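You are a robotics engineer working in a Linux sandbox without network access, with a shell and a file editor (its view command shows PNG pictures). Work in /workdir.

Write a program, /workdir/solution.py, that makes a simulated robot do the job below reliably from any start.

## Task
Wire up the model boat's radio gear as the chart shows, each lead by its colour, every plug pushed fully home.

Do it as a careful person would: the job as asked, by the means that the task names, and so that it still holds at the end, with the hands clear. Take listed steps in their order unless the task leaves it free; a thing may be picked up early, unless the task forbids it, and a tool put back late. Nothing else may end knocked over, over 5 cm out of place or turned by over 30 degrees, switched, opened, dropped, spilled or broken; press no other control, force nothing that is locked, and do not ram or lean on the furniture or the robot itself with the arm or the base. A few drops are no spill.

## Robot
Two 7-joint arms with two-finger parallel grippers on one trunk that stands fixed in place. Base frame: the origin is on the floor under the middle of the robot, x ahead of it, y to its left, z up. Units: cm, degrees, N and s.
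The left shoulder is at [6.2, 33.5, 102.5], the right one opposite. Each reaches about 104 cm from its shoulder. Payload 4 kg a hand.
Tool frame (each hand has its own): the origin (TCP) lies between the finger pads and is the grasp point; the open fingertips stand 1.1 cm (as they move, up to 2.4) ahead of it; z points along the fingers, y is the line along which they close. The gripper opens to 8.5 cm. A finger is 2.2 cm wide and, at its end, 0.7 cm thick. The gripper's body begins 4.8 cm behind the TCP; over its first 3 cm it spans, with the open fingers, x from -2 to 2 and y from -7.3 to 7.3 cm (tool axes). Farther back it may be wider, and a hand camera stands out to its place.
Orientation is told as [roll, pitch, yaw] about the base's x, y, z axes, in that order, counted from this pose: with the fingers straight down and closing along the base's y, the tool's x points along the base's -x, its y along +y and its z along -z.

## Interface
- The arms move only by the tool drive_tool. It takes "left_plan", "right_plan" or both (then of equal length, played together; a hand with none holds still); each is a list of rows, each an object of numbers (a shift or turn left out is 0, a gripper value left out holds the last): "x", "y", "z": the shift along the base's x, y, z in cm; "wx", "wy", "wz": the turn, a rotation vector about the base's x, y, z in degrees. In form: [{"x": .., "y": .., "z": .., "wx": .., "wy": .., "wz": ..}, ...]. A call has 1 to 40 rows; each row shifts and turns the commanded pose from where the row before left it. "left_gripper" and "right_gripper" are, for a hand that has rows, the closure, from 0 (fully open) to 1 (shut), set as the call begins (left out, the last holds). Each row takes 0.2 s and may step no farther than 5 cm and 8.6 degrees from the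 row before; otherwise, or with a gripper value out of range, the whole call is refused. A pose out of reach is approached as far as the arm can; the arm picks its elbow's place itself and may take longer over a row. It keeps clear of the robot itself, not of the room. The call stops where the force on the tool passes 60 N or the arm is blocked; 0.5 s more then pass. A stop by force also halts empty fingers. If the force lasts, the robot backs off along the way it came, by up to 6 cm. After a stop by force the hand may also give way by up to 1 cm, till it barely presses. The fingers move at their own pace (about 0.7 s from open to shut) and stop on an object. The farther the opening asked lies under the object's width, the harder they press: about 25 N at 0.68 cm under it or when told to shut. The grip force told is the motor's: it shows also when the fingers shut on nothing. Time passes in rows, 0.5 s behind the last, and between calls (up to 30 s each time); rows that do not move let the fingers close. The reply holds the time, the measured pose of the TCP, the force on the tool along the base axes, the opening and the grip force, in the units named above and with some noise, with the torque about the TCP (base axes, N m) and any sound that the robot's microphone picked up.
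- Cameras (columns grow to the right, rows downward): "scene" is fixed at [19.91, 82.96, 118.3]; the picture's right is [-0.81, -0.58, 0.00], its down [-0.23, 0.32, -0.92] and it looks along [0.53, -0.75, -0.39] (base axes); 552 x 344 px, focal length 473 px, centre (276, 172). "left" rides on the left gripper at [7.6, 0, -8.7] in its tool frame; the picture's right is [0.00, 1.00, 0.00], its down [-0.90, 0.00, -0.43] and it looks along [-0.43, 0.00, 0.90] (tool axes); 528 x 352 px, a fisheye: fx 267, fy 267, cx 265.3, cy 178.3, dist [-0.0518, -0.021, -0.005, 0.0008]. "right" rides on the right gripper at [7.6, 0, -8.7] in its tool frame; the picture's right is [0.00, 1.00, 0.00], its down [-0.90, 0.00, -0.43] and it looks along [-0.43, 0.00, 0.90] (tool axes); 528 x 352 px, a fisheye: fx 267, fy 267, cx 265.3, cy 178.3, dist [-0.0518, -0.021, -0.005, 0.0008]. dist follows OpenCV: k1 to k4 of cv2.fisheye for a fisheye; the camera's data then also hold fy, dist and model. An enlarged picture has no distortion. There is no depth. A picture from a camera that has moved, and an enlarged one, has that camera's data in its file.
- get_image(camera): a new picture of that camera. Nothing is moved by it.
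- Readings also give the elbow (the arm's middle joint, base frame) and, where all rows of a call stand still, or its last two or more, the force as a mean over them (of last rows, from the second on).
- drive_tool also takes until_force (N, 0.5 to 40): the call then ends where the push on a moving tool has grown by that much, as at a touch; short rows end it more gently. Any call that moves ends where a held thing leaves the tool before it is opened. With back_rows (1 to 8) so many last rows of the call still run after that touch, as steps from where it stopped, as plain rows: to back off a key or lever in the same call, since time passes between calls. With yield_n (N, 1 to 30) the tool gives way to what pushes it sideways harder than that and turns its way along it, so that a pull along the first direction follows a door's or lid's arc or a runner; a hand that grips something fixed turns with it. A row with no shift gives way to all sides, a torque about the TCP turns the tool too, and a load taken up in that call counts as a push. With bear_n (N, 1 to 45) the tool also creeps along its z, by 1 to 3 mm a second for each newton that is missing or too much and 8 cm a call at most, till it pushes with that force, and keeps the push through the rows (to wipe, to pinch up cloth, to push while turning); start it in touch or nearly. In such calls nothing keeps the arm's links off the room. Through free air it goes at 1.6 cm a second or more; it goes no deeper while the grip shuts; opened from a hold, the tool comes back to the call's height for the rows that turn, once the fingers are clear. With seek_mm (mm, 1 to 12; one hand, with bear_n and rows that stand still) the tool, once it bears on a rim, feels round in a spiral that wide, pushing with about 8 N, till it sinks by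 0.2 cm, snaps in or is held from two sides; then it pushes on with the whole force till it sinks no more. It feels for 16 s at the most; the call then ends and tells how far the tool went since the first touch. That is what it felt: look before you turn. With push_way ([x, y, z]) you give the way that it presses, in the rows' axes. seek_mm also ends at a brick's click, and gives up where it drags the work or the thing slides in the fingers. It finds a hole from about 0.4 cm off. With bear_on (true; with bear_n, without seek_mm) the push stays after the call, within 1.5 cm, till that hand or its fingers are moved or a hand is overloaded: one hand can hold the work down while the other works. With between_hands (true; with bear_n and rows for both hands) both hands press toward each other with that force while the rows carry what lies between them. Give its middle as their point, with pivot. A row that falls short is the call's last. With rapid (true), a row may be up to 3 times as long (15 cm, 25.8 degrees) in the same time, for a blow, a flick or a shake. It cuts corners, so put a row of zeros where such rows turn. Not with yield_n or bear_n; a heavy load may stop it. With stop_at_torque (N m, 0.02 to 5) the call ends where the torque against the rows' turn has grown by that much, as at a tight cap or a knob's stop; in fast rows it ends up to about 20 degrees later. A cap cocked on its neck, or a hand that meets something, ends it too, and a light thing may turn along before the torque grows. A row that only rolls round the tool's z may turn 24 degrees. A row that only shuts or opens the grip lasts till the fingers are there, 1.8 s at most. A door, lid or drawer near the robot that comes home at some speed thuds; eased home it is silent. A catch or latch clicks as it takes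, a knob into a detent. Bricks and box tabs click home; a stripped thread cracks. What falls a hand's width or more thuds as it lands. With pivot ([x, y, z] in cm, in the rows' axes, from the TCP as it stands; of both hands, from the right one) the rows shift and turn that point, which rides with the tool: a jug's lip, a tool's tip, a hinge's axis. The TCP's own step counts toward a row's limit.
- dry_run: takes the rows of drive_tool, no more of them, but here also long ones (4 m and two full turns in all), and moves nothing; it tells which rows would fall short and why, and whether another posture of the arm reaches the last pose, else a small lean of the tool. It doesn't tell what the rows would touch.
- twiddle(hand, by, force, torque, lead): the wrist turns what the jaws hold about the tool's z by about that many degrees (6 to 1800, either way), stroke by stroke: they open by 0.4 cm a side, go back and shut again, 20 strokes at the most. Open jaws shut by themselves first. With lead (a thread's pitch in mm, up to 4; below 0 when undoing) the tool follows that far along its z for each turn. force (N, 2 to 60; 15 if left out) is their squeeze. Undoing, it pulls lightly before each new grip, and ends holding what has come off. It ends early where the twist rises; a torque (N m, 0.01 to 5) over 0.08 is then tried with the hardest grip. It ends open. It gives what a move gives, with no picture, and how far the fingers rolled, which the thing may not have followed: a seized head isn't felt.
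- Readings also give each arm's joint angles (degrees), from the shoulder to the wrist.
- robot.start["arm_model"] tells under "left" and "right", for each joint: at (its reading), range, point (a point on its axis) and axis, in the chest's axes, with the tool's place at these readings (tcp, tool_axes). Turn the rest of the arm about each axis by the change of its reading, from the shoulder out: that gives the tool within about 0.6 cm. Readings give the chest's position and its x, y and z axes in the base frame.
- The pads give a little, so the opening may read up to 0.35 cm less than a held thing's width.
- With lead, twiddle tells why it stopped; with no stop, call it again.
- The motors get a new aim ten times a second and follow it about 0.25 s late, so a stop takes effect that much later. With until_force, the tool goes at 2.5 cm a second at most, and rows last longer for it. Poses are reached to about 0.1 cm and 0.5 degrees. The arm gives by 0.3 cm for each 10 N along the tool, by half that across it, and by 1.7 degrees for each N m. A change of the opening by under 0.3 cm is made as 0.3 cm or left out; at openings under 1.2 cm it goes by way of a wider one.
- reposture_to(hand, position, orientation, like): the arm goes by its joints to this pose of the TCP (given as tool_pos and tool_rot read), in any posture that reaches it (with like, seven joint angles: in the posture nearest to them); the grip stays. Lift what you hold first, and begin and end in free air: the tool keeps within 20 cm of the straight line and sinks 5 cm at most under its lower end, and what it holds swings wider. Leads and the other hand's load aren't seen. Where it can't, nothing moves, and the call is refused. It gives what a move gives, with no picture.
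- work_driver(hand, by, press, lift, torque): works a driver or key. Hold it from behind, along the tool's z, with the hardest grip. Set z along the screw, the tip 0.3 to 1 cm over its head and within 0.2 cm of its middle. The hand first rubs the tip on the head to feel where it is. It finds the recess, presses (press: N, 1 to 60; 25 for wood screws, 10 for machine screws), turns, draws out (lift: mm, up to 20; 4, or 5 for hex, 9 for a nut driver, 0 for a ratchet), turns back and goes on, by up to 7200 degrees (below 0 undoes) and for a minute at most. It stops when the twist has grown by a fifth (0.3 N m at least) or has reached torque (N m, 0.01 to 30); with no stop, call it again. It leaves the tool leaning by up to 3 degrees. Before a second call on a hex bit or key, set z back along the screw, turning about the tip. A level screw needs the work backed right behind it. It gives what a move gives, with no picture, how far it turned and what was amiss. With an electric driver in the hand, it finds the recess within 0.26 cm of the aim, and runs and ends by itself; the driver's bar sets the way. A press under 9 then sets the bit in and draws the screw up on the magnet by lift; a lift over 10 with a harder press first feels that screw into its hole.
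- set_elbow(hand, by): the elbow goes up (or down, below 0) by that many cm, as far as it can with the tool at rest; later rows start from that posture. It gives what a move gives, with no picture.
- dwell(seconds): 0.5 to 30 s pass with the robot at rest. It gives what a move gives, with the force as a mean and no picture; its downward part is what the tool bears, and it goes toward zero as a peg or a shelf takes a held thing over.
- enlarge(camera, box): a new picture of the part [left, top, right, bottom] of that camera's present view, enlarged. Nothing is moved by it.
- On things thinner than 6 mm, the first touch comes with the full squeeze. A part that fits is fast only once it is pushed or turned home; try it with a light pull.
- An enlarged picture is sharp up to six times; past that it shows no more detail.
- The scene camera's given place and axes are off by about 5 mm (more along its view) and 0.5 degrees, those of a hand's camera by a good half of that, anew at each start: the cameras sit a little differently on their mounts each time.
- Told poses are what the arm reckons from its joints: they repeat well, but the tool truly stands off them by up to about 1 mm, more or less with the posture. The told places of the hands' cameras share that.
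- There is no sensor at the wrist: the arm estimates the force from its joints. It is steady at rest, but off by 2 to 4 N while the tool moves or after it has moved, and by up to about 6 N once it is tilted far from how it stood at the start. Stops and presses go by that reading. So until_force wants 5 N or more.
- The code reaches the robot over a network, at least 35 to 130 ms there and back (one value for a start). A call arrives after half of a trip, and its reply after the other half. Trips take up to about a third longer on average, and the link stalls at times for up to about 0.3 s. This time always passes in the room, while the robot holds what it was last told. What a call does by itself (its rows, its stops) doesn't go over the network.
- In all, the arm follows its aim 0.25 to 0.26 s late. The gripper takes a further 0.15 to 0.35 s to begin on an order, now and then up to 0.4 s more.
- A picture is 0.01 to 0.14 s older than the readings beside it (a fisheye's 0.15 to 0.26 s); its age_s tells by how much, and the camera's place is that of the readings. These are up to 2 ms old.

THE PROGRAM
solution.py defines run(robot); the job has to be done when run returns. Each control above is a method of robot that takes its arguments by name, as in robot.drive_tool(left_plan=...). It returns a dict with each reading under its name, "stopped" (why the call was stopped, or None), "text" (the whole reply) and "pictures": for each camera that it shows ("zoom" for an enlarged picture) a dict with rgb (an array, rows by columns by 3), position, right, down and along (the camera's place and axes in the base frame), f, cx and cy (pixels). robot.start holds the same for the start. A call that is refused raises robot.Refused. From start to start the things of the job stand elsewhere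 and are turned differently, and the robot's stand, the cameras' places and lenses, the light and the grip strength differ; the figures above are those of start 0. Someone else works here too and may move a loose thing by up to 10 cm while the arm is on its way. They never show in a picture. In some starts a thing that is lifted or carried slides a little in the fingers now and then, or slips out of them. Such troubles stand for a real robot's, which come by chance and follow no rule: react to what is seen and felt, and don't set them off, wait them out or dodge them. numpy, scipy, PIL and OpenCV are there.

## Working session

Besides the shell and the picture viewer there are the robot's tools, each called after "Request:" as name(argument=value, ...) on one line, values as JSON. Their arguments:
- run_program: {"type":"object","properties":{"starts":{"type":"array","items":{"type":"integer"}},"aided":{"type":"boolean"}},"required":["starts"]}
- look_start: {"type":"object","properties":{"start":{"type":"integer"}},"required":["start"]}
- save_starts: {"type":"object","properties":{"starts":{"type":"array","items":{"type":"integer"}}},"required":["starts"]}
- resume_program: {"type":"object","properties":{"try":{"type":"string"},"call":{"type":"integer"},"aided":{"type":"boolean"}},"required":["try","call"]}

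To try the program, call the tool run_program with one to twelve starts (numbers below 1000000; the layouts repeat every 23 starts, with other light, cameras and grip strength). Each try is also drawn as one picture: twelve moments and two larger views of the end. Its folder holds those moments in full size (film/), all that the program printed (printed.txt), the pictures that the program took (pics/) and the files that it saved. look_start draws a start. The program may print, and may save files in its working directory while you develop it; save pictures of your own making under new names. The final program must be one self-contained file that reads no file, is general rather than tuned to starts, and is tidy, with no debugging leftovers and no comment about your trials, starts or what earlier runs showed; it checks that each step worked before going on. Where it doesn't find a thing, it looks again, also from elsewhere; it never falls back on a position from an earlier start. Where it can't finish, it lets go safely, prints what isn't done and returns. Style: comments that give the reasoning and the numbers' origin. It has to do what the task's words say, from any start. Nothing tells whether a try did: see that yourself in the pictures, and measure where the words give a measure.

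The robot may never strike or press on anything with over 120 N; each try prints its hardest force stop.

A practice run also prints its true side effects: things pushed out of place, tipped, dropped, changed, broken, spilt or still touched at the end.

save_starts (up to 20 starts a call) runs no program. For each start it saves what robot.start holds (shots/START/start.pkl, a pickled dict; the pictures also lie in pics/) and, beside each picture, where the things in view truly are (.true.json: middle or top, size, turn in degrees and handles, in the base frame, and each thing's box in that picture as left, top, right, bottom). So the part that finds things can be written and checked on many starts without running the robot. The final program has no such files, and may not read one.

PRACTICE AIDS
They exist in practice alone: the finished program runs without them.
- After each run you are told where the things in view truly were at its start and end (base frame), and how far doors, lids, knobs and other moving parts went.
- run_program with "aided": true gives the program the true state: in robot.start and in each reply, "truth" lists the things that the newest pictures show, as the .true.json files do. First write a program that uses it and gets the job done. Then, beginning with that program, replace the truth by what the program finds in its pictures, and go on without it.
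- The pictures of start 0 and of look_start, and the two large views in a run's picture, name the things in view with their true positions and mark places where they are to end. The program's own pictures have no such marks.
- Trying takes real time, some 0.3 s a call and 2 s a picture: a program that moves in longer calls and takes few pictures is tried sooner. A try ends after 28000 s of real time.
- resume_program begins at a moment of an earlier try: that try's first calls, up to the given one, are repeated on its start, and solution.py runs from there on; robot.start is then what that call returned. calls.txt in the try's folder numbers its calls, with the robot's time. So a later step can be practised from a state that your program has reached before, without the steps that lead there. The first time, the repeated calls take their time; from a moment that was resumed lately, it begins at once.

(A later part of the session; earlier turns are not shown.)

Request:
run_program(starts=[0,1,2,3,4,5,6,7,8,9])

```text
start 0: the program ran to its end; ended at 1712 s after 998 calls; force stops 1, the hardest at 79 N; side effects: none; picture: runs/016_start0/film.png
truly, at the start (base frame, cm): red lead middle [84.5, 35.9, 74.2]; red plug middle [75.3, 37.2, 74.6], turned -81.0 degrees; red plug middle [76.2, 31.7, 74.6], turned -81.0 degrees; orange lead middle [81.6, 45.1, 74.2]; orange plug middle [72.5, 47.4, 74.6], turned -87.0 degrees; orange plug middle [72.8, 41.8, 74.6], turned -87.0 degrees; blue lead middle [85.1, 23.4, 74.2]; blue plug middle [76.0, 26.9, 74.6], turned -75.0 degrees; blue plug middle [77.4, 21.6, 74.6], turned -75.0 degrees; yellow lead middle [87.5, -5.6, 74.2]; yellow plug middle [79.5, -2.0, 74.6], turned -63.0 degrees;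 yellow plug middle [82.0, -6.9, 74.6], turned -63.0 degrees; green lead middle [82.8, -16.4, 74.2]; green plug middle [73.2, -16.1, 74.6], turned -75.0 degrees; green plug middle [74.7, -21.4, 74.6], turned -75.0 degrees; white lead middle [84.9, 12.0, 74.2]
truly, at the end (base frame, cm): red lead middle [63.4, 44.9, 81.6]; red plug middle [60.8, 37.8, 79.1], turned -101.0 degrees; red plug middle [60.8, 45.2, 79.5], turned -46.0 degrees; orange lead middle [63.9, 27.2, 82.1]; orange plug middle [60.8, 27.2, 79.1], turned -132.0 degrees; orange plug middle [60.8, 33.4, 79.1], turned -73.0 degrees; blue lead middle [59.9, 13.6, 80.4]; blue plug middle [60.8, 22.8, 79.1], turned -76.0 degrees; blue plug middle [60.8, 11.0, 79.5], turned 38.0 degrees; yellow lead middle [62.4, 12.6, 81.1]; yellow plug middle [60.8, 3.6, 78.7], turned -79.0 degrees; yellow plug middle [60.8, 18.4, 78.9], turned 115.0 degrees; green lead middle [64.1, -4.8, 80.4]; green plug middle [60.8, -12.6, 79.3], turned -62.0 degrees; green plug middle [60.8, -0.8, 78.7], turned -7.0 degrees; white lead middle [68.8, -3.5, 77.0]
setback: the fingers did not close on the cord
setback: the fingers did not close on the cord
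setback: the fingers did not close on the cord
setback: the fingers did not close on the barrel
setback: the fingers did not close on the barrel
setback: the fingers did not close on the cord
setback: the white plug does not go into RECEIVER LIGHT
setback: the white plug does not go into RECEIVER LIGHT
setback: the right hand did not get there (out of reach)
setback: the white plug cannot be reached
setback: the fingers did not close on the barrel
setback: the left hand did not get there (out of reach)
setback: the fingers did not close on the barrel
setback: the left hand did not get there (out of reach)
setback: the right hand did not get there (out of reach)
setback: the white plug cannot be reached
setback: the white plug cannot be reached
setback: the right hand did not get there (out of reach)
setback: the right hand did not get there (out of reach)
setback: the right hand did not get there (out of reach)
setback: the right hand did not get there (out of reach)
setback: the right hand did not get there (out of reach)
setback: the right hand did not get there (out of reach)
not done: the white lead is not plugged into MAST LIGHT IN
11 1097

start 1: the program ran to its end; ended at 2654 s after 1579 calls; force stops 0; side effects: none; picture: runs/016_start1/film.png
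truly, at the start (base frame, cm): red lead middle [86.1, 18.4, 74.2]; red plug middle [79.5, 20.8, 74.6], turned -118.0 degrees; red plug middle [76.9, 15.9, 74.6], turned -118.0 degrees; orange lead middle [82.5, 40.0, 74.2]; orange plug middle [73.3, 38.0, 74.6], turned -61.0 degrees; orange plug middle [76.0, 33.2, 74.6], turned -61.0 degrees; blue lead middle [81.5, 7.2, 74.2]; blue plug middle [73.0, 11.1, 74.6], turned -98.0 degrees; blue plug middle [72.2, 5.7, 74.6], turned -98.0 degrees; yellow lead middle [88.0, -17.6, 74.2]; yellow plug middle [82.0, -13.2, 74.6], turned -115.0 degrees; yellow plug middle [79.6, -18.2, 74.6], turned -115.0 degrees; green lead middle [81.4, -29.1, 74.2]; green plug middle [72.3, -32.0, 74.6], turned -55.0 degrees; green plug middle [75.4, -36.6, 74.6], turned -55.0 degrees; white lead middle [86.9, -2.9, 74.2]
truly, at the end (base frame, cm): red lead middle [62.5, 35.4, 81.7]; red plug middle [60.8, 27.8, 79.1], turned -69.0 degrees; red plug middle [60.7, 35.2, 79.6], turned -76.0 degrees; orange lead middle [57.7, 17.0, 82.3]; orange plug middle [60.8, 23.4, 79.1], turned -86.0 degrees; orange plug middle [60.8, 17.2, 79.1], turned 14.0 degrees; blue lead middle [68.1, 13.0, 77.9]; blue plug middle [60.7, 12.8, 79.1], turned -92.0 degrees; blue plug middle [69.5, 2.0, 74.6], turned -10.0 degrees; yellow lead middle [57.8, 3.4, 81.9]; yellow plug middle [60.8, 8.4, 78.9], turned 121.0 degrees; yellow plug middle [60.8, -6.4, 78.7], turned -89.0 degrees; green lead middle [64.2, -14.7, 80.8]; green plug middle [60.8, -22.6, 79.3], turned -93.0 degrees; green plug middle [60.8, -10.8, 78.7], turned -24.0 degrees; white lead middle [63.6, -24.9, 80.9]
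setback: the white plug does not go into RECEIVER LIGHT
setback: the loose blue plug is not to be seen
setback: the loose blue plug is not to be seen
setback: the loose blue plug is not to be seen
setback: the loose blue plug is not to be seen
setback: the loose blue plug is not to be seen
setback: the loose blue plug is not to be seen
setback: the loose blue plug is not to be seen
setback: the loose blue plug is not to be seen
setback: the loose blue plug is not to be seen
setback: the loose blue plug is not to be seen
setback: the loose blue plug is not to be seen
setback: the loose blue plug is not to be seen
setback: the loose blue plug is not to be seen
setback: the loose blue plug is not to be seen
setback: the loose blue plug is not to be seen
setback: the loose blue plug is not to be seen
not done: the blue lead is not plugged into MOTOR IN
11 1487

start 2: the program ran to its end; ended at 1356 s after 728 calls; force stops 0; side effects: none; picture: runs/016_start2/film.png
truly, at the start (base frame, cm): red lead middle [86.1, 14.7, 74.2]; red plug middle [76.9, 13.2, 74.6], turned -63.0 degrees; red plug middle [79.4, 8.2, 74.6], turned -63.0 degrees; orange lead middle [81.0, 22.3, 74.2]; orange plug middle [72.1, 25.3, 74.6], turned -92.0 degrees; orange plug middle [71.9, 19.8, 74.6], turned -92.0 degrees; blue lead middle [80.4, -6.0, 74.2]; blue plug middle [73.2, 0.0, 74.6], turned -113.0 degrees; blue plug middle [71.0, -5.1, 74.6], turned -113.0 degrees; yellow lead middle [91.3, -31.7, 75.3]; yellow plug middle [85.4, -23.8, 74.6], turned -118.0 degrees; yellow plug middle [82.9, -28.6, 74.6], turned -118.0 degrees; green lead middle [81.6, -34.6, 74.2]; green plug middle [72.7, -31.0, 74.6], turned -95.0 degrees; green plug middle [72.2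, -36.5, 74.6], turned -96.0 degrees; white lead middle [84.8, -10.0, 74.3]
truly, at the end (base frame, cm): red lead middle [63.3, 25.0, 81.6]; red plug middle [60.8, 17.8, 79.1], turned -89.0 degrees; red plug middle [60.8, 25.2, 79.5], turned -37.0 degrees; orange lead middle [63.2, 7.2, 81.8]; orange plug middle [60.8, 7.2, 79.1], turned -121.0 degrees; orange plug middle [60.8, 13.4, 79.1], turned -106.0 degrees; blue lead middle [65.2, -1.4, 82.2]; blue plug middle [60.8, 2.8, 79.1], turned -98.0 degrees; blue plug middle [60.8, -9.0, 79.5], turned -46.0 degrees; yellow lead middle [64.1, -8.0, 81.4]; yellow plug middle [60.8, -1.6, 78.9], turned -153.0 degrees; yellow plug middle [60.8, -16.4, 78.7], turned -92.0 degrees; green lead middle [63.8, -26.0, 81.0]; green plug middle [60.8, -32.6, 79.3], turned -64.0 degrees; green plug middle [60.8, -20.8, 78.7], turned -35.0 degrees; white lead middle [64.8, -32.6, 83.5]
setback: the white plug cannot be reached
12 901

start 3: the program ran to its end; ended at 2464 s after 1419 calls; force stops 0; side effects: none; picture: runs/016_start3/film.png
truly, at the start (base frame, cm): red lead middle [87.3, 19.4, 74.3]; red plug middle [79.0, 20.9, 74.6], turned -81.0 degrees; red plug middle [79.8, 15.4, 74.6], turned -81.0 degrees; orange lead middle [86.4, 29.2, 74.2]; orange plug middle [80.8, 36.7, 74.6], turned -126.0 degrees; orange plug middle [77.5, 32.2, 74.6], turned -126.0 degrees; blue lead middle [82.3, 5.8, 74.2]; blue plug middle [74.5, 11.0, 74.6], turned -106.0 degrees; blue plug middle [72.9, 5.7, 74.6], turned -106.0 degrees; yellow lead middle [82.2, -12.3, 74.2]; yellow plug middle [72.7, -13.9, 74.6], turned -64.0 degrees; yellow plug middle [75.2, -18.9, 74.6], turned -64.0 degrees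; green lead middle [81.5, -25.1, 74.2]; green plug middle [72.0, -23.5, 74.6], turned -83.0 degrees; green plug middle [72.7, -29.0, 74.6], turned -83.0 degrees; white lead middle [81.3, -2.7, 74.2]
truly, at the end (base frame, cm): red lead middle [62.8, 34.1, 83.2]; red plug middle [60.8, 27.8, 79.1], turned -72.0 degrees; red plug middle [60.8, 35.2, 79.5], turned -83.0 degrees; orange lead middle [63.6, 16.9, 82.0]; orange plug middle [60.7, 17.2, 79.1], turned -138.0 degrees; orange plug middle [60.8, 23.4, 79.1], turned -85.0 degrees; blue lead middle [65.4, 8.1, 81.6]; blue plug middle [60.8, 12.8, 79.1], turned -96.0 degrees; blue plug middle [60.8, 1.0, 79.5], turned -43.0 degrees; yellow lead middle [63.6, 2.8, 80.8]; yellow plug middle [60.8, -6.4, 78.7], turned -74.0 degrees; yellow plug middle [60.8, 8.4, 78.9], turned -13.0 degrees; green lead middle [64.2, -15.5, 80.7]; green plug middle [60.8, -22.6, 79.3], turned -88.0 degrees; green plug middle [60.8, -10.8, 78.7], turned -14.0 degrees; white lead middle [64.6, -22.7, 83.3]
setback: the blue plug cannot be reached
setback: the blue plug cannot be reached
setback: the loose yellow plug is not to be seen
setback: the loose yellow plug is not to be seen
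setback: the loose yellow plug is not to be seen
setback: the loose yellow plug is not to be seen
setback: the loose yellow plug is not to be seen
setback: the loose yellow plug is not to be seen
setback: the loose yellow plug is not to be seen
setback: the loose yellow plug is not to be seen
setback: the loose yellow plug is not to be seen
setback: the loose yellow plug is not to be seen
setback: the loose yellow plug is not to be seen
setback: the loose yellow plug is not to be seen
not done: the yellow lead is not plugged into CONTROLLER SIGNAL
11 1310

start 4: the program ran to its end; ended at 2444 s after 1472 calls; force stops 0; side effects: none; picture: runs/016_start4/film.png
truly, at the start (base frame, cm): red lead middle [86.4, 25.2, 74.2]; red plug middle [78.3, 25.3, 74.6], turned -86.0 degrees; red plug middle [78.7, 19.8, 74.6], turned -86.0 degrees; orange lead middle [81.0, 35.9, 74.2]; orange plug middle [74.7, 42.8, 74.6], turned -120.0 degrees; orange plug middle [71.9, 37.9, 74.6], turned -120.0 degrees; blue lead middle [86.3, 13.5, 74.2]; blue plug middle [78.3, 16.0, 74.6], turned -97.0 degrees; blue plug middle [77.7, 10.6, 74.6], turned -97.0 degrees; yellow lead middle [80.7, -15.2, 74.2]; yellow plug middle [72.5, -10.3, 74.6], turned -104.0 degrees; yellow plug middle [71.1, -15.6, 74.6], turned -105.0 degrees; green lead middle [90.6, -21.5, 74.2]; green plug middle [81.1, -22.5, 74.6], turned -67.0 degrees; green plug middle [83.3, -27.6, 74.6], turned -67.0 degrees; white lead middle [81.1, -0.2, 74.2]
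truly, at the end (base frame, cm): red lead middle [62.6, 40.1, 82.0]; red plug middle [60.8, 32.8, 79.1], turned -105.0 degrees; red plug middle [60.8, 40.2, 79.5], turned -55.0 degrees; orange lead middle [63.9, 22.1, 82.0]; orange plug middle [60.8, 28.4, 79.1], turned -75.0 degrees; blue lead middle [60.9, 14.4, 82.0]; blue plug middle [60.8, 6.0, 79.5], turned 132.0 degrees; blue plug middle [60.8, 17.8, 79.1], turned -105.0 degrees; yellow lead middle [60.5, 8.3, 81.2]; yellow plug middle [60.8, 13.4, 78.9], turned 160.0 degrees; yellow plug middle [60.8, -1.4, 78.7], turned -68.0 degrees; green lead middle [59.6, -10.9, 80.0]; green plug middle [60.8, -5.8, 78.7], turned -110.0 degrees; green plug middle [60.8, -17.6, 79.3], turned -82.0 degrees; white lead middle [64.3, -17.6, 83.4]; white plug middle [60.8, -26.2, 78.9], turned 170.0 degrees
setback: the fingers did not close on the cord
setback: the loose red plug is not to be seen
setback: the loose red plug is not to be seen
setback: the loose red plug is not to be seen
setback: the loose red plug is not to be seen
setback: the loose red plug is not to be seen
setback: the loose red plug is not to be seen
setback: the loose red plug is not to be seen
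setback: the loose red plug is not to be seen
setback: the loose red plug is not to be seen
setback: the loose red plug is not to be seen
setback: the loose red plug is not to be seen
setback: the loose red plug is not to be seen
setback: the loose red plug is not to be seen
setback: the loose red plug is not to be seen
setback: the loose red plug is not to be seen
setback: the loose red plug is not to be seen
not done: the red lead is not plugged into FUSE IN
11 1405

start 5: the program ran to its end; ended at 1184 s after 670 calls; force stops 0; side effects: none; picture: runs/016_start5/film.png
truly, at the start (base frame, cm): red lead middle [82.4, 23.7, 74.2]; red plug middle [73.1, 22.6, 74.6], turned -66.0 degrees; red plug middle [75.3, 17.5, 74.6], turned -66.0 degrees; orange lead middle [84.4, 29.1, 74.4]; orange plug middle [76.4, 34.0, 74.6], turned -104.0 degrees; orange plug middle [75.1, 28.6, 74.6], turned -104.0 degrees; blue lead middle [84.1, 7.6, 74.2]; blue plug middle [74.7, 6.7, 74.6], turned -67.0 degrees; blue plug middle [76.9, 1.6, 74.6], turned -67.0 degrees; yellow lead middle [90.3, -21.7, 74.2]; yellow plug middle [86.5, -17.2, 74.6], turned -98.0 degrees; yellow plug middle [85.8, -22.7, 74.6], turned -98.0 degrees; green lead middle [82.7, -42.8, 74.2]; green plug middle [76.0, -36.0, 74.6], turned -118.0 degrees; green plug middle [73.3, -40.9, 74.6], turned -118.0 degrees; white lead middle [85.7, -10.4, 74.2]
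truly, at the end (base frame, cm): red lead middle [59.9, 30.5, 80.7]; red plug middle [60.8, 22.8, 79.1], turned -81.0 degrees; red plug middle [60.9, 30.2, 79.7], turned -24.0 degrees; orange lead middle [63.9, 12.0, 83.4]; orange plug middle [60.8, 12.2, 79.1], turned -156.0 degrees; orange plug middle [60.9, 18.3, 79.2], turned -101.0 degrees; blue lead middle [65.8, 3.1, 82.1]; blue plug middle [60.8, 7.8, 79.1], turned -99.0 degrees; blue plug middle [60.8, -4.0, 79.5], turned -63.0 degrees; yellow lead middle [62.4, -2.2, 82.8]; yellow plug middle [60.8, 3.4, 78.9], turned -67.0 degrees; yellow plug middle [60.8, -11.4, 78.7], turned -93.0 degrees; green lead middle [64.1, -20.5, 80.6]; green plug middle [60.8, -27.6, 79.3], turned -88.0 degrees; green plug middle [60.8, -15.8, 78.7], turned -20.0 degrees; white lead middle [63.9, -27.2, 84.6]
12 750

start 6: the program ran to its end; ended at 1530 s after 844 calls; force stops 0; side effects: none; picture: runs/016_start6/film.png
truly, at the start (base frame, cm): red lead middle [82.6, 17.3, 74.4]; red plug middle [73.3, 16.1, 74.6], turned -66.0 degrees; red plug middle [75.6, 11.0, 74.6], turned -65.0 degrees; orange lead middle [80.4, 24.5, 74.2]; orange plug middle [73.6, 30.9, 74.6], turned -116.0 degrees; orange plug middle [71.2, 25.9, 74.6], turned -116.0 degrees; blue lead middle [86.5, -1.8, 74.2]; blue plug middle [77.9, -0.6, 74.6], turned -81.0 degrees; blue plug middle [78.8, -6.1, 74.6], turned -81.0 degrees; yellow lead middle [91.4, -15.0, 77.5]; yellow plug middle [83.5, -15.8, 74.6], turned -72.0 degrees; yellow plug middle [85.2, -21.1, 74.6], turned -72.0 degrees; green lead middle [84.9, -31.2, 74.2]; green plug middle [75.8, -28.1, 74.6], turned -92.0 degrees; green plug middle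 [75.7, -33.7, 74.6], turned -92.0 degrees; white lead middle [80.5, -18.7, 74.2]
truly, at the end (base frame, cm): red lead middle [64.4, 23.6, 81.4]; red plug middle [60.8, 17.8, 79.1], turned -87.0 degrees; red plug middle [60.8, 25.2, 79.5], turned -21.0 degrees; orange lead middle [68.1, 13.4, 79.1]; orange plug middle [60.8, 13.4, 79.1], turned -89.0 degrees; orange plug middle [69.6, 23.5, 74.7], turned -4.0 degrees; blue lead middle [65.7, -3.8, 83.7]; blue plug middle [60.8, 2.8, 79.1], turned -118.0 degrees; blue plug middle [60.8, -9.0, 79.5], turned -86.0 degrees; yellow lead middle [58.8, -7.4, 79.5]; yellow plug middle [60.8, -16.4, 78.7], turned -78.0 degrees; yellow plug middle [60.8, -1.6, 78.9], turned -11.0 degrees; green lead middle [57.3, -24.6, 80.7]; green plug middle [60.8, -20.8, 78.7], turned 172.0 degrees; green plug middle [60.8, -32.6, 79.3], turned -79.0 degrees; white lead middle [64.2, -32.6, 83.8]
setback: the yellow plug cannot be reached
setback: the yellow plug cannot be reached
setback: the white plug cannot be reached
setback: the fingers did not close on the cord
setback: the orange plug cannot be reached
setback: the orange plug cannot be reached
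setback: the orange plug cannot be reached
setback: the orange plug cannot be reached
setback: the orange plug cannot be reached
setback: the orange plug cannot be reached
setback: the orange plug cannot be reached
setback: the orange plug cannot be reached
setback: the orange plug cannot be reached
setback: the orange plug cannot be reached
setback: the orange plug cannot be reached
setback: the orange plug cannot be reached
setback: the orange plug cannot be reached
setback: the orange plug cannot be reached
setback: the orange plug cannot be reached
setback: the orange plug cannot be reached
setback: the orange plug cannot be reached
setback: the orange plug cannot be reached
setback: the orange plug cannot be reached
setback: the orange plug cannot be reached
setback: the orange plug cannot be reached
setback: the orange plug cannot be reached
setback: the orange plug cannot be reached
not done: the orange lead is not plugged into CONTROLLER POWER
11 995

start 7: the program ran to its end; ended at 1104 s after 619 calls; force stops 0; side effects: none; picture: runs/016_start7/film.png
truly, at the start (base frame, cm): red lead middle [86.1, 31.3, 74.2]; red plug middle [77.7, 31.1, 74.6], turned -56.0 degrees; red plug middle [80.8, 26.5, 74.6], turned -56.0 degrees; orange lead middle [82.6, 44.2, 74.2]; orange plug middle [73.3, 43.2, 74.6], turned -66.0 degrees; orange plug middle [75.5, 38.1, 74.6], turned -66.0 degrees; blue lead middle [85.4, 17.7, 74.2]; blue plug middle [77.9, 19.4, 74.6], turned -102.0 degrees; blue plug middle [76.8, 14.0, 74.6], turned -102.0 degrees; yellow lead middle [80.3, -15.0, 74.2]; yellow plug middle [73.7, -8.1, 74.6], turned -119.0 degrees; yellow plug middle [71.0, -12.9, 74.6], turned -119.0 degrees; green lead middle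 [79.9, -29.5, 74.2]; green plug middle [74.4, -21.8, 74.6], turned -128.0 degrees; green plug middle [71.0, -26.2, 74.6], turned -128.0 degrees; white lead middle [87.0, 3.9, 74.2]
truly, at the end (base frame, cm): red lead middle [62.0, 43.3, 82.8]; red plug middle [60.8, 37.8, 79.1], turned -102.0 degrees; red plug middle [60.8, 45.2, 79.5], turned -60.0 degrees; orange lead middle [65.0, 29.7, 81.8]; orange plug middle [60.8, 27.2, 79.1], turned -125.0 degrees; orange plug middle [60.8, 33.4, 79.1], turned -64.0 degrees; blue lead middle [61.9, 20.3, 79.8]; blue plug middle [60.8, 22.8, 79.1], turned -76.0 degrees; blue plug middle [60.8, 11.1, 79.5], turned -58.0 degrees; yellow lead middle [63.0, 13.3, 80.9]; yellow plug middle [60.8, 3.6, 78.7], turned -73.0 degrees; yellow plug middle [60.8, 18.4, 79.1], turned -52.0 degrees; green lead middle [57.2, -4.8, 80.6]; green plug middle [60.8, -0.8, 78.7], turned -172.0 degrees; green plug middle [60.8, -12.6, 79.3], turned -82.0 degrees; white lead middle [58.5, -15.9, 80.3]
setback: the orange plug cannot be reached
12 711

start 8: the program ran to its end; ended at 2660 s after 1355 calls; force stops 0; side effects: none; picture: runs/016_start8/film.png
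truly, at the start (base frame, cm): red lead middle [84.4, 28.0, 74.3]; red plug middle [76.7, 28.2, 74.6], turned -86.0 degrees; red plug middle [77.1, 22.8, 74.6], turned -85.0 degrees; orange lead middle [84.9, 30.8, 74.3]; orange plug middle [79.0, 38.0, 74.6], turned -123.0 degrees; orange plug middle [75.9, 33.3, 74.7], turned -123.0 degrees; blue lead middle [85.2, 13.8, 74.2]; blue plug middle [78.6, 17.5, 74.6], turned -119.0 degrees; blue plug middle [75.9, 12.6, 74.6], turned -119.0 degrees; yellow lead middle [91.4, -4.8, 78.2]; yellow plug middle [84.8, 0.1, 74.6], turned -101.0 degrees; yellow plug middle [83.8, -5.3, 74.6], turned -101.0 degrees; green lead middle [84.1, -20.3, 74.2]; green plug middle [74.6, -20.6, 74.6], turned -72.0 degrees; green plug middle [76.3, -25.9, 74.6], turned -72.0 degrees; white lead middle [84.4, -5.4, 74.2]
truly, at the end (base frame, cm): red lead middle [67.4, 32.8, 77.9]; red plug middle [69.5, 25.1, 74.6], turned 173.0 degrees; red plug middle [60.8, 32.8, 79.1], turned 107.0 degrees; orange lead middle [66.2, 25.4, 77.9]; orange plug middle [60.9, 22.2, 79.4], turned -114.0 degrees; orange plug middle [60.7, 24.0, 79.0], turned -38.0 degrees; blue lead middle [65.4, 12.9, 82.7]; blue plug middle [60.9, 6.0, 79.6], turned 118.0 degrees; blue plug middle [60.8, 17.8, 79.1], turned -103.0 degrees; yellow lead middle [62.3, 4.0, 82.0]; yellow plug middle [60.8, 13.4, 78.9], turned -54.0 degrees; yellow plug middle [60.8, -1.4, 78.7], turned -84.0 degrees; green lead middle [64.3, -10.1, 80.6]; green plug middle [60.8, -17.6, 79.3], turned -75.0 degrees; green plug middle [60.8, -5.8, 78.7], turned -16.0 degrees; white lead middle [83.5, -5.5, 74.2]
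setback: the fingers did not close on the cord
setback: the orange plug does not go into CONTROLLER POWER
setback: the left hand did not get there (stopped in row 37 (left hand): the force on the tool changed by as much as was asked; the commanded pose now lies on the row's line, as far along as the tool got)
setback: the left hand did not get there (stopped in row 33 (left hand): the force on the tool changed by as much as was asked; the commanded pose now lies on the row's line, as far along as the tool got)
setback: the red plug cannot be reached
setback: the loose red plug is not to be seen
setback: the loose red plug is not to be seen
setback: the loose red plug is not to be seen
setback: the fingers did not close on the cord
setback: the fingers did not close on the cord
setback: the fingers did not close on the cord
setback: the white plug cannot be reached
setback: the fingers did not close on the barrel
setback: the white plug cannot be reached
setback: the fingers did not close on the barrel
setback: the fingers did not close on the barrel
setback: the left hand did not get there (stopped in row 24 (left hand): the force on the tool changed by as much as was asked; the commanded pose now lies on the row's line, as far along as the tool got)
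setback: the red plug cannot be reached
setback: the red plug cannot be reached
setback: the red plug cannot be reached
setback: the red plug cannot be reached
setback: the fingers did not close on the barrel
setback: the red plug cannot be reached
setback: the red plug cannot be reached
setback: the fingers did not close on the cord
setback: the fingers did not close on the cord
setback: the fingers did not close on the barrel
setback: the fingers did not close on the barrel
setback: the fingers did not close on the barrel
setback: the fingers did not close on the cord
setback: the fingers did not close on the barrel
not done: the red lead is not plugged into BATTERY OUT
not done: the orange lead is not plugged into FUSE OUT
not done: the yellow lead is not plugged into RECEIVER SPEED
not done: the white lead is not plugged into RECEIVER LIGHT
not done: the white lead is not plugged into MAST LIGHT IN
7 1711

start 9: the program ran to its end; ended at 1251 s after 680 calls; force stops 0; side effects: none; picture: runs/016_start9/film.png
truly, at the start (base frame, cm): red lead middle [83.9, 14.0, 74.2]; red plug middle [74.9, 16.6, 74.6], turned -89.0 degrees; red plug middle [75.0, 11.0, 74.6], turned -89.0 degrees; orange lead middle [82.6, 27.9, 74.2]; orange plug middle [74.3, 32.1, 74.6], turned -99.0 degrees; orange plug middle [73.4, 26.7, 74.6], turned -100.0 degrees; blue lead middle [81.1, 0.7, 74.2]; blue plug middle [73.2, 5.8, 74.6], turned -106.0 degrees; blue plug middle [71.7, 0.4, 74.6], turned -106.0 degrees; yellow lead middle [81.4, -24.1, 74.2]; yellow plug middle [73.1, -19.5, 74.6], turned -102.0 degrees; yellow plug middle [71.9, -24.9, 74.6], turned -102.0 degrees; green lead middle [85.9, -41.4, 74.2]; green plug middle [79.1, -34.6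, 74.6], turned -118.0 degrees; green plug middle [76.5, -39.5, 74.6], turned -118.0 degrees; white lead middle [83.0, -15.2, 74.2]
truly, at the end (base frame, cm): red lead middle [62.3, 30.6, 81.5]; red plug middle [60.8, 22.8, 79.1], turned -79.0 degrees; red plug middle [60.8, 30.2, 79.5], turned -16.0 degrees; orange lead middle [63.6, 11.8, 83.5]; orange plug middle [60.8, 12.2, 79.1], turned -154.0 degrees; orange plug middle [60.8, 18.4, 79.1], turned -94.0 degrees; blue lead middle [65.5, 3.0, 81.5]; blue plug middle [60.8, 7.8, 79.1], turned -101.0 degrees; blue plug middle [60.8, -4.0, 79.5], turned -31.0 degrees; yellow lead middle [63.7, -2.4, 80.8]; yellow plug middle [60.8, -11.4, 78.7], turned -73.0 degrees; yellow plug middle [60.8, 3.4, 78.9], turned -7.0 degrees; green lead middle [57.7, -19.9, 80.7]; green plug middle [60.8, -15.8, 78.7], turned 165.0 degrees; green plug middle [60.8, -27.6, 79.5], turned -106.0 degrees; white lead middle [60.4, -29.8, 79.6]
12 786
```

```bash
cd /workdir && sed -n 150,360p src/f_job.py
```

```text
            central = [p for p in plugs if np.linalg.norm((p.at - spot)[:2]) < 7.0]
            if central or not plugs:
                return central
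            spot = plugs[0].at
        return []

    def search(self, colour):
        """The loose plugs of a colour: looked for where they were, then wherever the cord's length allows."""
        board, anchor = self.board, self.anchor(colour)
        plugs = self.study(colour, self.last_seen[colour]) if colour in self.last_seen else []
        middle = np.mean([SOCKETS[s][0] for s in CHART[colour]]) if anchor is None else board.to_board(anchor)[1]
        spots = [(14, 0), (13, 20), (13, -20), (0, 0), (0, 19), (0, -19)] + [(14, 42), (14, -42), (14, 64), (14, -64)] * (anchor is None)
        for x, y in spots:
            if not plugs and abs(middle + y) < 58:
                rough = [p.at for p in self.look(board.to_base([x, np.clip(middle + y, -46, 46), 0]), 19.0) if p.colour == colour]
                plugs = rough and self.study(colour, np.mean(rough, axis=0) if np.ptp(rough, axis=0).max() < 9 else rough[0])
        return plugs

    def anchor(self, colour):
        """The tail of this lead's plug that is already in, or None."""
        return next((self.board.socket(s) + (BARREL_HALF + RELIEF_END) * UP for s in CHART[colour] if s in self.filled), None)

    # ------------------------------------------------------------ one plug

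    def connect(self, colour, tidiness):
        """Take one loose plug of this lead to one of its empty sockets, or else to a better place.

        `tidiness` is the share of cord under the fingertips up to which a plug is taken as it lies.
        """
        arms, planner, board = self.arms, self.planner, self.board
        plugs = self.search(colour)
        stuck = [s for s in CHART[colour] for p in plugs if p.pitch > 65 and np.linalg.norm((p.at - board.socket(s))[:2]) < 0.8]
        if stuck:
            return self.replug(stuck[0])
        if not plugs:
            return self.fetch_unseen(colour)
        options = []
        for plug in plugs:
            crossed = clutter(plug, self.cords(plug.at, 3.5, plug.at[2] + np.arange(-0.45, 2.1, 0.4)))
            for hand in HANDS:
                cost, hold = planner.best_hold(hand, plug)
                note("  option", hand, plug.pose, hold and (hold.tilt, hold.at), round(cost, 1), "clutter", round(crossed, 2))  #DBG
                for socket in CHART[colour]:
                    across = abs(board.socket(socket)[1] - arms.shoulder[hand][1])
                    if hold is not None and crossed <= tidiness and socket not in self.filled:
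                        # The nearer socket first: the other plug is then dragged least.
                        options.append((cost + 60 * crossed + 0.1 * across + 30 * (across > WIDEST_REACH)
                                        + 0.4 * np.linalg.norm(plug.at - board.socket(socket)), hand, plug, hold, socket, across))
        if not options:
            return self.fetch(plugs[0], trace_cord(plugs[0], self.views, board, 12.0))
        _, hand, plug, hold, socket, across = min(options, key=lambda option: option[0])
        if across > WIDEST_REACH or hold.tilt < LEAST_TILT:
            return self.bring_nearer(hand, plug, hold)
        note("CONNECT", colour, socket, hand, plug.pose, hold.tilt, truth_of(colour))  #DBG
        self.bring_out(hand)
        with self.putting_back(plug, hold):
            self.deliver(colour, self.pick_up(plug, hold), socket)
        # The stiff cord has drawn the other plug toward the board.
        for other in plugs:
            if other is not plug:
                self.last_seen[colour] = board.to_base([12.0, board.to_board(other.at)[1], 0.0])

    def deliver(self, colour, hold, socket, upright=False):
        """Bring the held plug upright, unless it is already, and plug it in."""
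        planner, board, hand = self.planner, self.board, self.hand
        anchor, y = self.anchor(colour), SOCKETS[socket][0]
        if anchor is not None:  # turn it toward the other end, where the cord has most slack
            y += 0.3 * (board.to_board(anchor)[1] - y)
        start, turning = self.arms.pose(hand), board.to_base([9.0, y, CARRY_HEIGHT])
        self.carry(colour, raised(start, 2.0), (np.r_[(0.8 * start[0] + 0.2 * turning)[:2], turning[2]], *start[1:]))
        # A cord that lies across the socket stays behind if the plug comes down to one side of it.
        sides = [0.0, -2.5, 3.0, -3.5]
        for _ in range(8):
            if not sides or not hold.is_firm() or not LEAST_TILT - 8 < hold.tilt < MOST_TILT:
                break
            if hold.tilt < GOOD_TILT:
                tip, yaw, lean = planner.wall(hand, colour, hold, y)
                note("  wall", board.to_board(tip), round(yaw), lean)  #DBG
                high = hold.on_tip(colour, np.r_[(tip + 1.2 * heading(yaw))[:2], board.table + CARRY_HEIGHT - 2.5], yaw, lean)
                self.swing(hold, turning, high, upright)
                hold = self.swivel(colour, hold, tip, yaw, lean)
                self.carry(colour, high)
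            else:
                yaw = planner.socket_yaw(hand, socket, hold)
                over = board.to_base([max(sides[0], 2.0), SOCKETS[socket][0], CARRY_HEIGHT + abs(sides[0])])
                self.swing(hold, turning, hold.pose(over, yaw, UPRIGHT), upright)
                hold = self.check_hold(colour, hold)
                if hold.is_firm() and GOOD_TILT <= hold.tilt < MOST_TILT:
                    hold, hole = self.feel_module(colour, hold, socket, yaw, sides.pop(0))
                    if (hole is not None or len(sides) < 2) and self.plug_in(colour, hold, board.socket(socket) if hole is None else hole, yaw):
                        self.filled.add(socket)
                        self.let_go()
                        return self.rise()
                    self.carry(colour, raised(self.arms.pose(hand), 4.0))
            upright = True
        raise Setback(f"the {colour} plug does not go into {socket}")

    def holding(self):
        return abs(self.arms.gap(self.hand) - 2 * BARREL_RADIUS) < 0.2

    def carry(self, colour, *poses, step=2.0, **options):
        self.arms.go(self.hand, *poses, step=step, **options)
        if not self.holding():
            raise Setback(f"the {colour} plug slipped out")

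    def lower(self, pose, beyond, start=0.4):
        """Go straight down to `pose` or a little beyond, till something is touched; returns how far above it that was."""
        arms, hand = self.arms, self.hand
        path = [raised(pose, min(start, arms.tcp(hand)[2] - pose[0][2])), raised(pose, -beyond)]
        if arms.move({hand: path}, step=0.25, until_force=TOUCH):
            arms.step(hand, [0.05 * UP])
        return arms.tcp(hand)[2] - pose[0][2]

    def hover(self, pose, **options):
        """Come down from above to 3.5 cm short of a grasp."""
        arms, ahead = self.arms, drawn_back(pose, 3.5)
        high = max(2.0, self.board.table + CARRY_HEIGHT + 4 - ahead[0][2])
        arms.go(self.hand, raised(ahead, high + 3), raised(ahead, high - 5 * (high > 7)), **options)
        arms.go(self.hand, ahead, step=0.5, until_force=BUMP)

    def pick_up(self, plug, hold):
        """Grasp a plug that lies about and lift it; returns how it lies in the fingers."""
        arms, planner, hand = self.arms, self.planner, self.hand
        beside = Hold(hold.at * [1, 0, 1] + [0, np.clip(hold.at[1], -0.45, 0.45), 0], hold.tilt)
        self.hover(planner.grasp(hand, plug, beside), gap=APPROACH_GAP)
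        # One view does not tell the height, so that is kept.
        seen = fit_plug(plug, [arms.picture(hand, CLOSE_BOX)], [0.4, 0.4, 0.0, 6.0, 0.0])
        note("  close", round(seen.score, 2), seen.pose - plug.pose)  #DBG
        if seen.score < PLUG_SEEN:
            raise Setback(f"the {plug.colour} plug is not where it was")
        pose = planner.grasp(hand, seen, beside)
        arms.go(hand, drawn_back(pose, 1.8), step=0.5, until_force=BUMP)
        beyond = 0.3 * (hold.pivot[2] > FINGERTIP - DEEPEST + 0.01)  # feel for the table, if it is that near
        above = self.lower(pose, beyond)
        if abs(hold.at[1]) > 0.5 and above < 1.5:
            pose = planner.grasp(hand, seen, hold)
            arms.move({hand: [raised(pose, max(above, 0.0) + 0.05)]}, step=0.25, until_force=BUMP)
            above = self.lower(pose, beyond)
        note("  touch", round(above, 2))  #DBG
        if above > 0.4:
            raise Setback("something is in the fingers' way")
        arms.grip(hand, 0.0)
        if not self.holding():
            raise Setback("the fingers did not close on the barrel")
        # Up to 1 mm is the error of the table's height; more is something under a fingertip.
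        hold = Hold.of(Plug(plug.colour, seen.pose + [0, 0, np.clip(above, -0.1, 0.1), 0, 0]), arms.pose(hand))
        planner.loose = [p for p in planner.loose if np.linalg.norm(p.at - plug.at) > 1.0]
        self.carry(plug.colour, raised(arms.pose(hand), 3.0), step=0.5, until_force=BUMP)
        return self.check_hold(plug.colour, hold)

    def check_hold(self, colour, hold, view=None):
        if not self.holding():
            raise Setback(f"the {colour} plug slipped out")
        view = view or self.arms.picture(self.hand, HAND_BOX)
        pose = self.arms.pose(self.hand)
        seen, score = find_hold(colour, hold, pose, view)
        note("  hold", round(score, 2), hold.at, round(hold.tilt, 1), "=>", seen.at, round(seen.tilt, 1), truth_hold(colour, pose))  #DBG
        keep("hold", dict(colour=colour, hand=self.hand, at=hold.at, tilt=hold.tilt, pose=pose))  #DBG
        return seen if score > HOLD_SEEN else hold

    def swing(self, hold, turning, pose, leaning):
        """Swing the hand forward at `turning`, unless it is already leaning, and go on to `pose`.

        The wrist goes through its stretched position on the way.  It does so without flipping
        if the hand swings in the arm's own plane, with the elbow up.
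        """
        arms, hand = self.arms, self.hand
        outward = arms.outward(hand, turning)
        for _ in range(3):
            if not leaning:
                arms.go(hand, hold.pose(turning, outward, 8 + hold.tilt), step=2.0)
                arms.settle_posture(hand)
                arms.call("set_elbow", hand=hand, by=30)
            if arms.pose(hand)[2] < 55:
                arms.move({hand: [hold.pose(turning - 2 * heading(outward), outward, 60 + hold.tilt)]}, step=2.0)
            arms.move({hand: [pose]}, step=2.0)
            if arms.is_at(hand, pose) and abs(arms.pose(hand)[2] - pose[2]) < 3 and abs(arms.joints(hand)[4]) < 145:
                return
            note("  flipped", arms.joints(hand))  #DBG
            leaning = False
        raise Setback(f"the {hand} wrist does not come round")

    def swivel(self, colour, hold, tip, yaw, lean):
        """Set the pin against a module's back and push on till the plug has turned in the pads to a good tilt."""
        arms, hand, board, ahead = self.arms, self.hand, self.board, heading(yaw)
        self.carry(colour, *[hold.on_tip(colour, tip + off * ahead, yaw, lean) for off in (1.2, 0.5)], step=0.5, until_force=BUMP)
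        aim, rest = hold.swivelled(BEST_TILT), arms.force(hand)

        def still_to_go():
            return board.to_board(aim.tip(colour, arms.pose(hand)))[0] - MODULE_X[1] - 0.12  # less the tip's own radius

        # It takes about 15 N, under which the hand rises by itself as much as the plug stands up.
        pushed = 0.0
        while still_to_go() > 0.06 and pushed < 5 and np.linalg.norm(arms.force(hand) - rest) < 34 and self.holding():
            push = np.clip(0.8 * still_to_go() + 0.08, 0.15, 0.7)
            arms.step(hand, [-push / 3 * ahead] * 3)
            pushed += push
        note("  swivel", round(pushed, 2), round(still_to_go(), 2), arms.force(hand) - rest)  #DBG
        arms.step(hand, [0.6 * ahead + 0.15 * UP] * 4 + [()])
        return self.check_hold(colour, aim)

    def feel_module(self, colour, hold, socket, yaw, side):
        """Set the pin down just behind the socket.  Returns the true hold, and the hole (None if it is covered).

        The touch tells how far along the camera's line of sight the pin is.  Pin and hole
        are then measured in one picture and on one level, so the camera's own errors drop out.
        """
        arms, hand, lean, ahead = self.arms, self.hand, UPRIGHT - hold.tilt, heading(yaw)
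        top = self.board.socket(socket)
        spot = top + 0.85 * ahead - RING_HEIGHT * UP
        self.carry(colour, hold.on_tip(colour, spot + side * ahead + 4.5 * UP, yaw, lean))
```

```bash
cd /workdir && cat ev.sh seg.sh; for s in 3 4; do echo "== $s"; ./ev.sh 016_start$s 150 | head -90; done
```

```text
#!/bin/bash
# ev.sh run : events
grep -v '^  <' runs/$1/log.txt | grep -E "CONNECT|REPLUG|SETBACK|FETCH|NEARER|UNSEEN|POP|flipped|trouble|pinch|shoulder|INSPECT" | sed 's/\[(\[.*//; s/   */ /g; s/\[ /[/g' | cut -c1-${2:-125}
#!/bin/bash
# seg.sh run from to [width]: log between call numbers, compact
awk -v a=$2 -v b=$3 '{match($0,/[0-9]+/); n=substr($0,RSTART,RLENGTH)+0; if(n>=a&&n<=b)print}' runs/$1/log.txt | grep -v "^\[[0-9]*\]    \(red\|orange\|blue\|yellow\|green\|white\) " | sed -E 's/ J \[.*\] el [0-9]*//; s/> [0-9.]+ drive /> /; s/stopped in row [0-9]+ \([a-z]+ hand\): (the force on the tool changed.*)?/STOP /; s/ +/ /g; s/\[ /[/g; s/, /,/g' | cut -c1-${4:-130}
== 3
[55] CONNECT green SERVO IN right [72.26 -23.42 74.63 366.86 0. ] 0 []
[101] FETCH green [71.63 -27.56 74.63 91.73 0. ] 18
[107] pinch right [71.23 -24.12 74.53 279.15 0. ] 10 [-0.38 0. 2.15] to [79.75 -28.55 74.63 162.57 0. ]
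[121] CONNECT green RECEIVER RUDDER right [79.02 -29.07 74.63 143.97 0. ] 14 []
[157] CONNECT blue CONTROLLER MOTOR left [74.22 10.97 74.63 344.06 0. ] -4 []
[202] FETCH blue [69.49 5.07 74.77 74.08 -6.35] 21
[208] pinch left [71.45 15.49 74.25 268.95 0. ] 0 [-0.36 0. 2.17] to [79.69 6.85 74.63 162.57 0. ]
[228] FETCH blue [70.85 3.7 74.63 96.39 0. ] 21
[228] SETBACK the blue plug cannot be reached
[236] FETCH blue [70.85 3.71 74.63 96.46 0. ] 21
[236] SETBACK the blue plug cannot be reached
[244] CONNECT blue MOTOR IN left [70.84 3.66 74.63 96.41 0. ] 22 []
[278] CONNECT red FUSE IN left [78.75 20.91 74.63 9.14 0. ] -4 []
[324] CONNECT red BATTERY OUT left [76.29 16.52 74.63 120.64 0. ] 14 []
[359] CONNECT yellow RECEIVER SPEED right [72.93 -13.76 74.63 25.78 0. ] 0 []
[405] CONNECT yellow CONTROLLER SIGNAL right [74.13 -18.82 74.63 102.85 0. ] 10 []
[440] CONNECT orange FUSE OUT left [77.34 32.22 74.63 324.24 0. ] 0 []
[486] CONNECT orange CONTROLLER POWER left [78.84 36.36 74.63 232.99 0. ] 14 []
[527] CONNECT white RECEIVER LIGHT right [71.98 -4. 74.63 350.32 0. ] -4 []
[572] FETCH white [72.45 0.15 74.63 264.91 0. ] 21
[578] pinch right [71.77 -4.44 74.78 86.65 0. ] 0 [-0.5 0. 1.64] to [75.2 -1.26 74.63 -135.91 0. ]
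[592] CONNECT white MAST LIGHT IN right [74.67 -1.39 74.63 229.61 0. ] 14 []
[629] INSPECT {'RECEIVER SPEED'}
[683] UNSEEN yellow 6 [60.56 9.69 84.18]
[683] SETBACK the loose yellow plug is not to be seen
[737] UNSEEN yellow 6 [60.52 9.68 84.18]
[737] SETBACK the loose yellow plug is not to be seen
[799] UNSEEN yellow 6 [60.6 9.73 84.15]
[799] SETBACK the loose yellow plug is not to be seen
[859] UNSEEN yellow 6 [60.53 9.62 84.2 ]
[859] SETBACK the loose yellow plug is not to be seen
[919] UNSEEN yellow 6 [60.46 9.62 84.21]
[919] SETBACK the loose yellow plug is not to be seen
[981] UNSEEN yellow 6 [60.51 9.66 84.19]
[981] SETBACK the loose yellow plug is not to be seen
[1041] UNSEEN yellow 6 [60.5 9.69 84.17]
[1041] SETBACK the loose yellow plug is not to be seen
[1101] UNSEEN yellow 6 [60.56 9.69 84.18]
[1101] SETBACK the loose yellow plug is not to be seen
[1110] INSPECT set()
[1177] UNSEEN yellow 7 [60.84 10.12 84.59]
[1177] SETBACK the loose yellow plug is not to be seen
[1231] UNSEEN yellow 6 [60.67 9.82 84.09]
[1231] SETBACK the loose yellow plug is not to be seen
[1293] UNSEEN yellow 6 [60.74 9.83 84.08]
[1293] SETBACK the loose yellow plug is not to be seen
[1363] UNSEEN yellow 7 [60.85 10.11 84.59]
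[1363] SETBACK the loose yellow plug is not to be seen
[1383] REPLUG RECEIVER SPEED
[1418] INSPECT {'CONTROLLER SIGNAL'}
== 4
[55] CONNECT blue CONTROLLER MOTOR left [77.83 10.66 74.64 353.53 0. ] -8 []
[98] CONNECT blue MOTOR IN left [72.4 18.13 75.13 147.17 24.9 ] 18 []
[133] CONNECT green SERVO IN right [83.66 -27.43 74.64 382.83 0. ] -12 []
[177] FETCH green [77.21 -20.38 74.64 137.77 0. ] 21
[183] pinch right [71.82 -13.65 76.09 118.74 0. ] 0 [-0.72 -0.7 0.8 ] to [79.9 -23.57 74.64 132.52 0. ]
[188] SETBACK the fingers did not close on the cord
[196] FETCH green [77.46 -20.1 74.64 134.49 0. ] 21
[202] pinch right [73.94 -16.18 74.91 309.49 0. ] 0 [-0.53 0. 1.52] to [78.41 -27.57 74.64 150.3 0. ]
[216] FETCH green [77.53 -27.31 74.64 139.94 0. ] 21
[222] pinch right [72.44 -19.67 74.15 285.1 0. ] 0 [-0.33 0. 2.28] to [79.9 -21.57 74.64 168.15 0. ]
[236] CONNECT green RECEIVER RUDDER right [77.74 -24.47 75.05 160.51 19.99] 22 []
[270] CONNECT yellow RECEIVER SPEED right [70.84 -24.23 74.82 340.2 -8.3 ] 0 []
[327] FETCH yellow [70.58 -7.25 74.64 471.32 0. ] 19
[333] pinch right [68.56 -0.51 75.24 101.9 0. ] 0 [-0.33 0. 2.29] to [78.39 -11.47 74.64 150.3 0. ]
[347] FETCH yellow [75.72 -13.2 74.64 125.06 0. ] 21
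[353] pinch right [73.42 -9.84 74.93 297.49 0. ] 0 [-0.53 0. 1.5 ] to [78.39 -11.47 74.64 150.3 0. ]
[367] CONNECT yellow CONTROLLER SIGNAL right [77.9 -11.21 74.64 137.84 0. ] 14 []
[402] CONNECT red FUSE IN left [78.38 25.41 74.64 4.17 0. ] -4 []
[447] CONNECT red BATTERY OUT left [77.11 20.7 74.64 115.4 0. ] 14 []
[481] CONNECT orange FUSE OUT left [72. 38.03 74.64 330.75 0. ] 10 []
[516] CONNECT orange CONTROLLER POWER left [73.71 42.74 74.64 262.02 0. ] 14 []
[563] CONNECT white RECEIVER LIGHT right [71.97 1.06 74.64 335.17 0. ] -8 []
[626] FETCH white [72.34 4.87 74.64 262.18 0. ] 18
[632] pinch right [71.46 0.91 74.75 82.61 0. ] -10 [-0.43 0. 1.79] to [75.38 3.73 74.64 -135.96 0. ]
[647] CONNECT white MAST LIGHT IN right [74.57 3.33 74.64 232.52 0. ] 18 []
[684] INSPECT {'FUSE IN'}
[732] UNSEEN red 2 [60.7 40.36 82.57]
[732] SETBACK the loose red plug is not to be seen
[780] UNSEEN red 2 [60.74 40.36 82.58]
[780] SETBACK the loose red plug is not to be seen
[828] UNSEEN red 2 [60.74 40.36 82.58]
[828] SETBACK the loose red plug is not to be seen
[876] UNSEEN red 2 [60.74 40.36 82.58]
[876] SETBACK the loose red plug is not to be seen
[924] UNSEEN red 2 [60.7 40.33 82.57]
[924] SETBACK the loose red plug is not to be seen
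[972] UNSEEN red 2 [60.7 40.36 82.57]
[972] SETBACK the loose red plug is not to be seen
[1020] UNSEEN red 2 [60.74 40.36 82.58]
[1020] SETBACK the loose red plug is not to be seen
[1068] UNSEEN red 2 [60.74 40.36 82.58]
[1068] SETBACK the loose red plug is not to be seen
[1077] INSPECT set()
[1126] UNSEEN red 2 [60.7 40.36 82.57]
[1126] SETBACK the loose red plug is not to be seen
[1174] UNSEEN red 2 [60.74 40.36 82.58]
[1174] SETBACK the loose red plug is not to be seen
[1222] UNSEEN red 2 [60.74 40.36 82.58]
[1222] SETBACK the loose red plug is not to be seen
[1270] UNSEEN red 2 [60.7 40.36 82.57]
[1270] SETBACK the loose red plug is not to be seen
[1318] UNSEEN red 2 [60.7 40.36 82.57]
[1318] SETBACK the loose red plug is not to be seen
[1366] UNSEEN red 2 [60.7 40.36 82.57]
[1366] SETBACK the loose red plug is not to be seen
[1414] UNSEEN red 2 [60.74 40.36 82.58]
[1414] SETBACK the loose red plug is not to be seen
[1462] UNSEEN red 2 [60.7 40.36 82.57]
[1462] SETBACK the loose red plug is not to be seen
[1471] INSPECT set()
```

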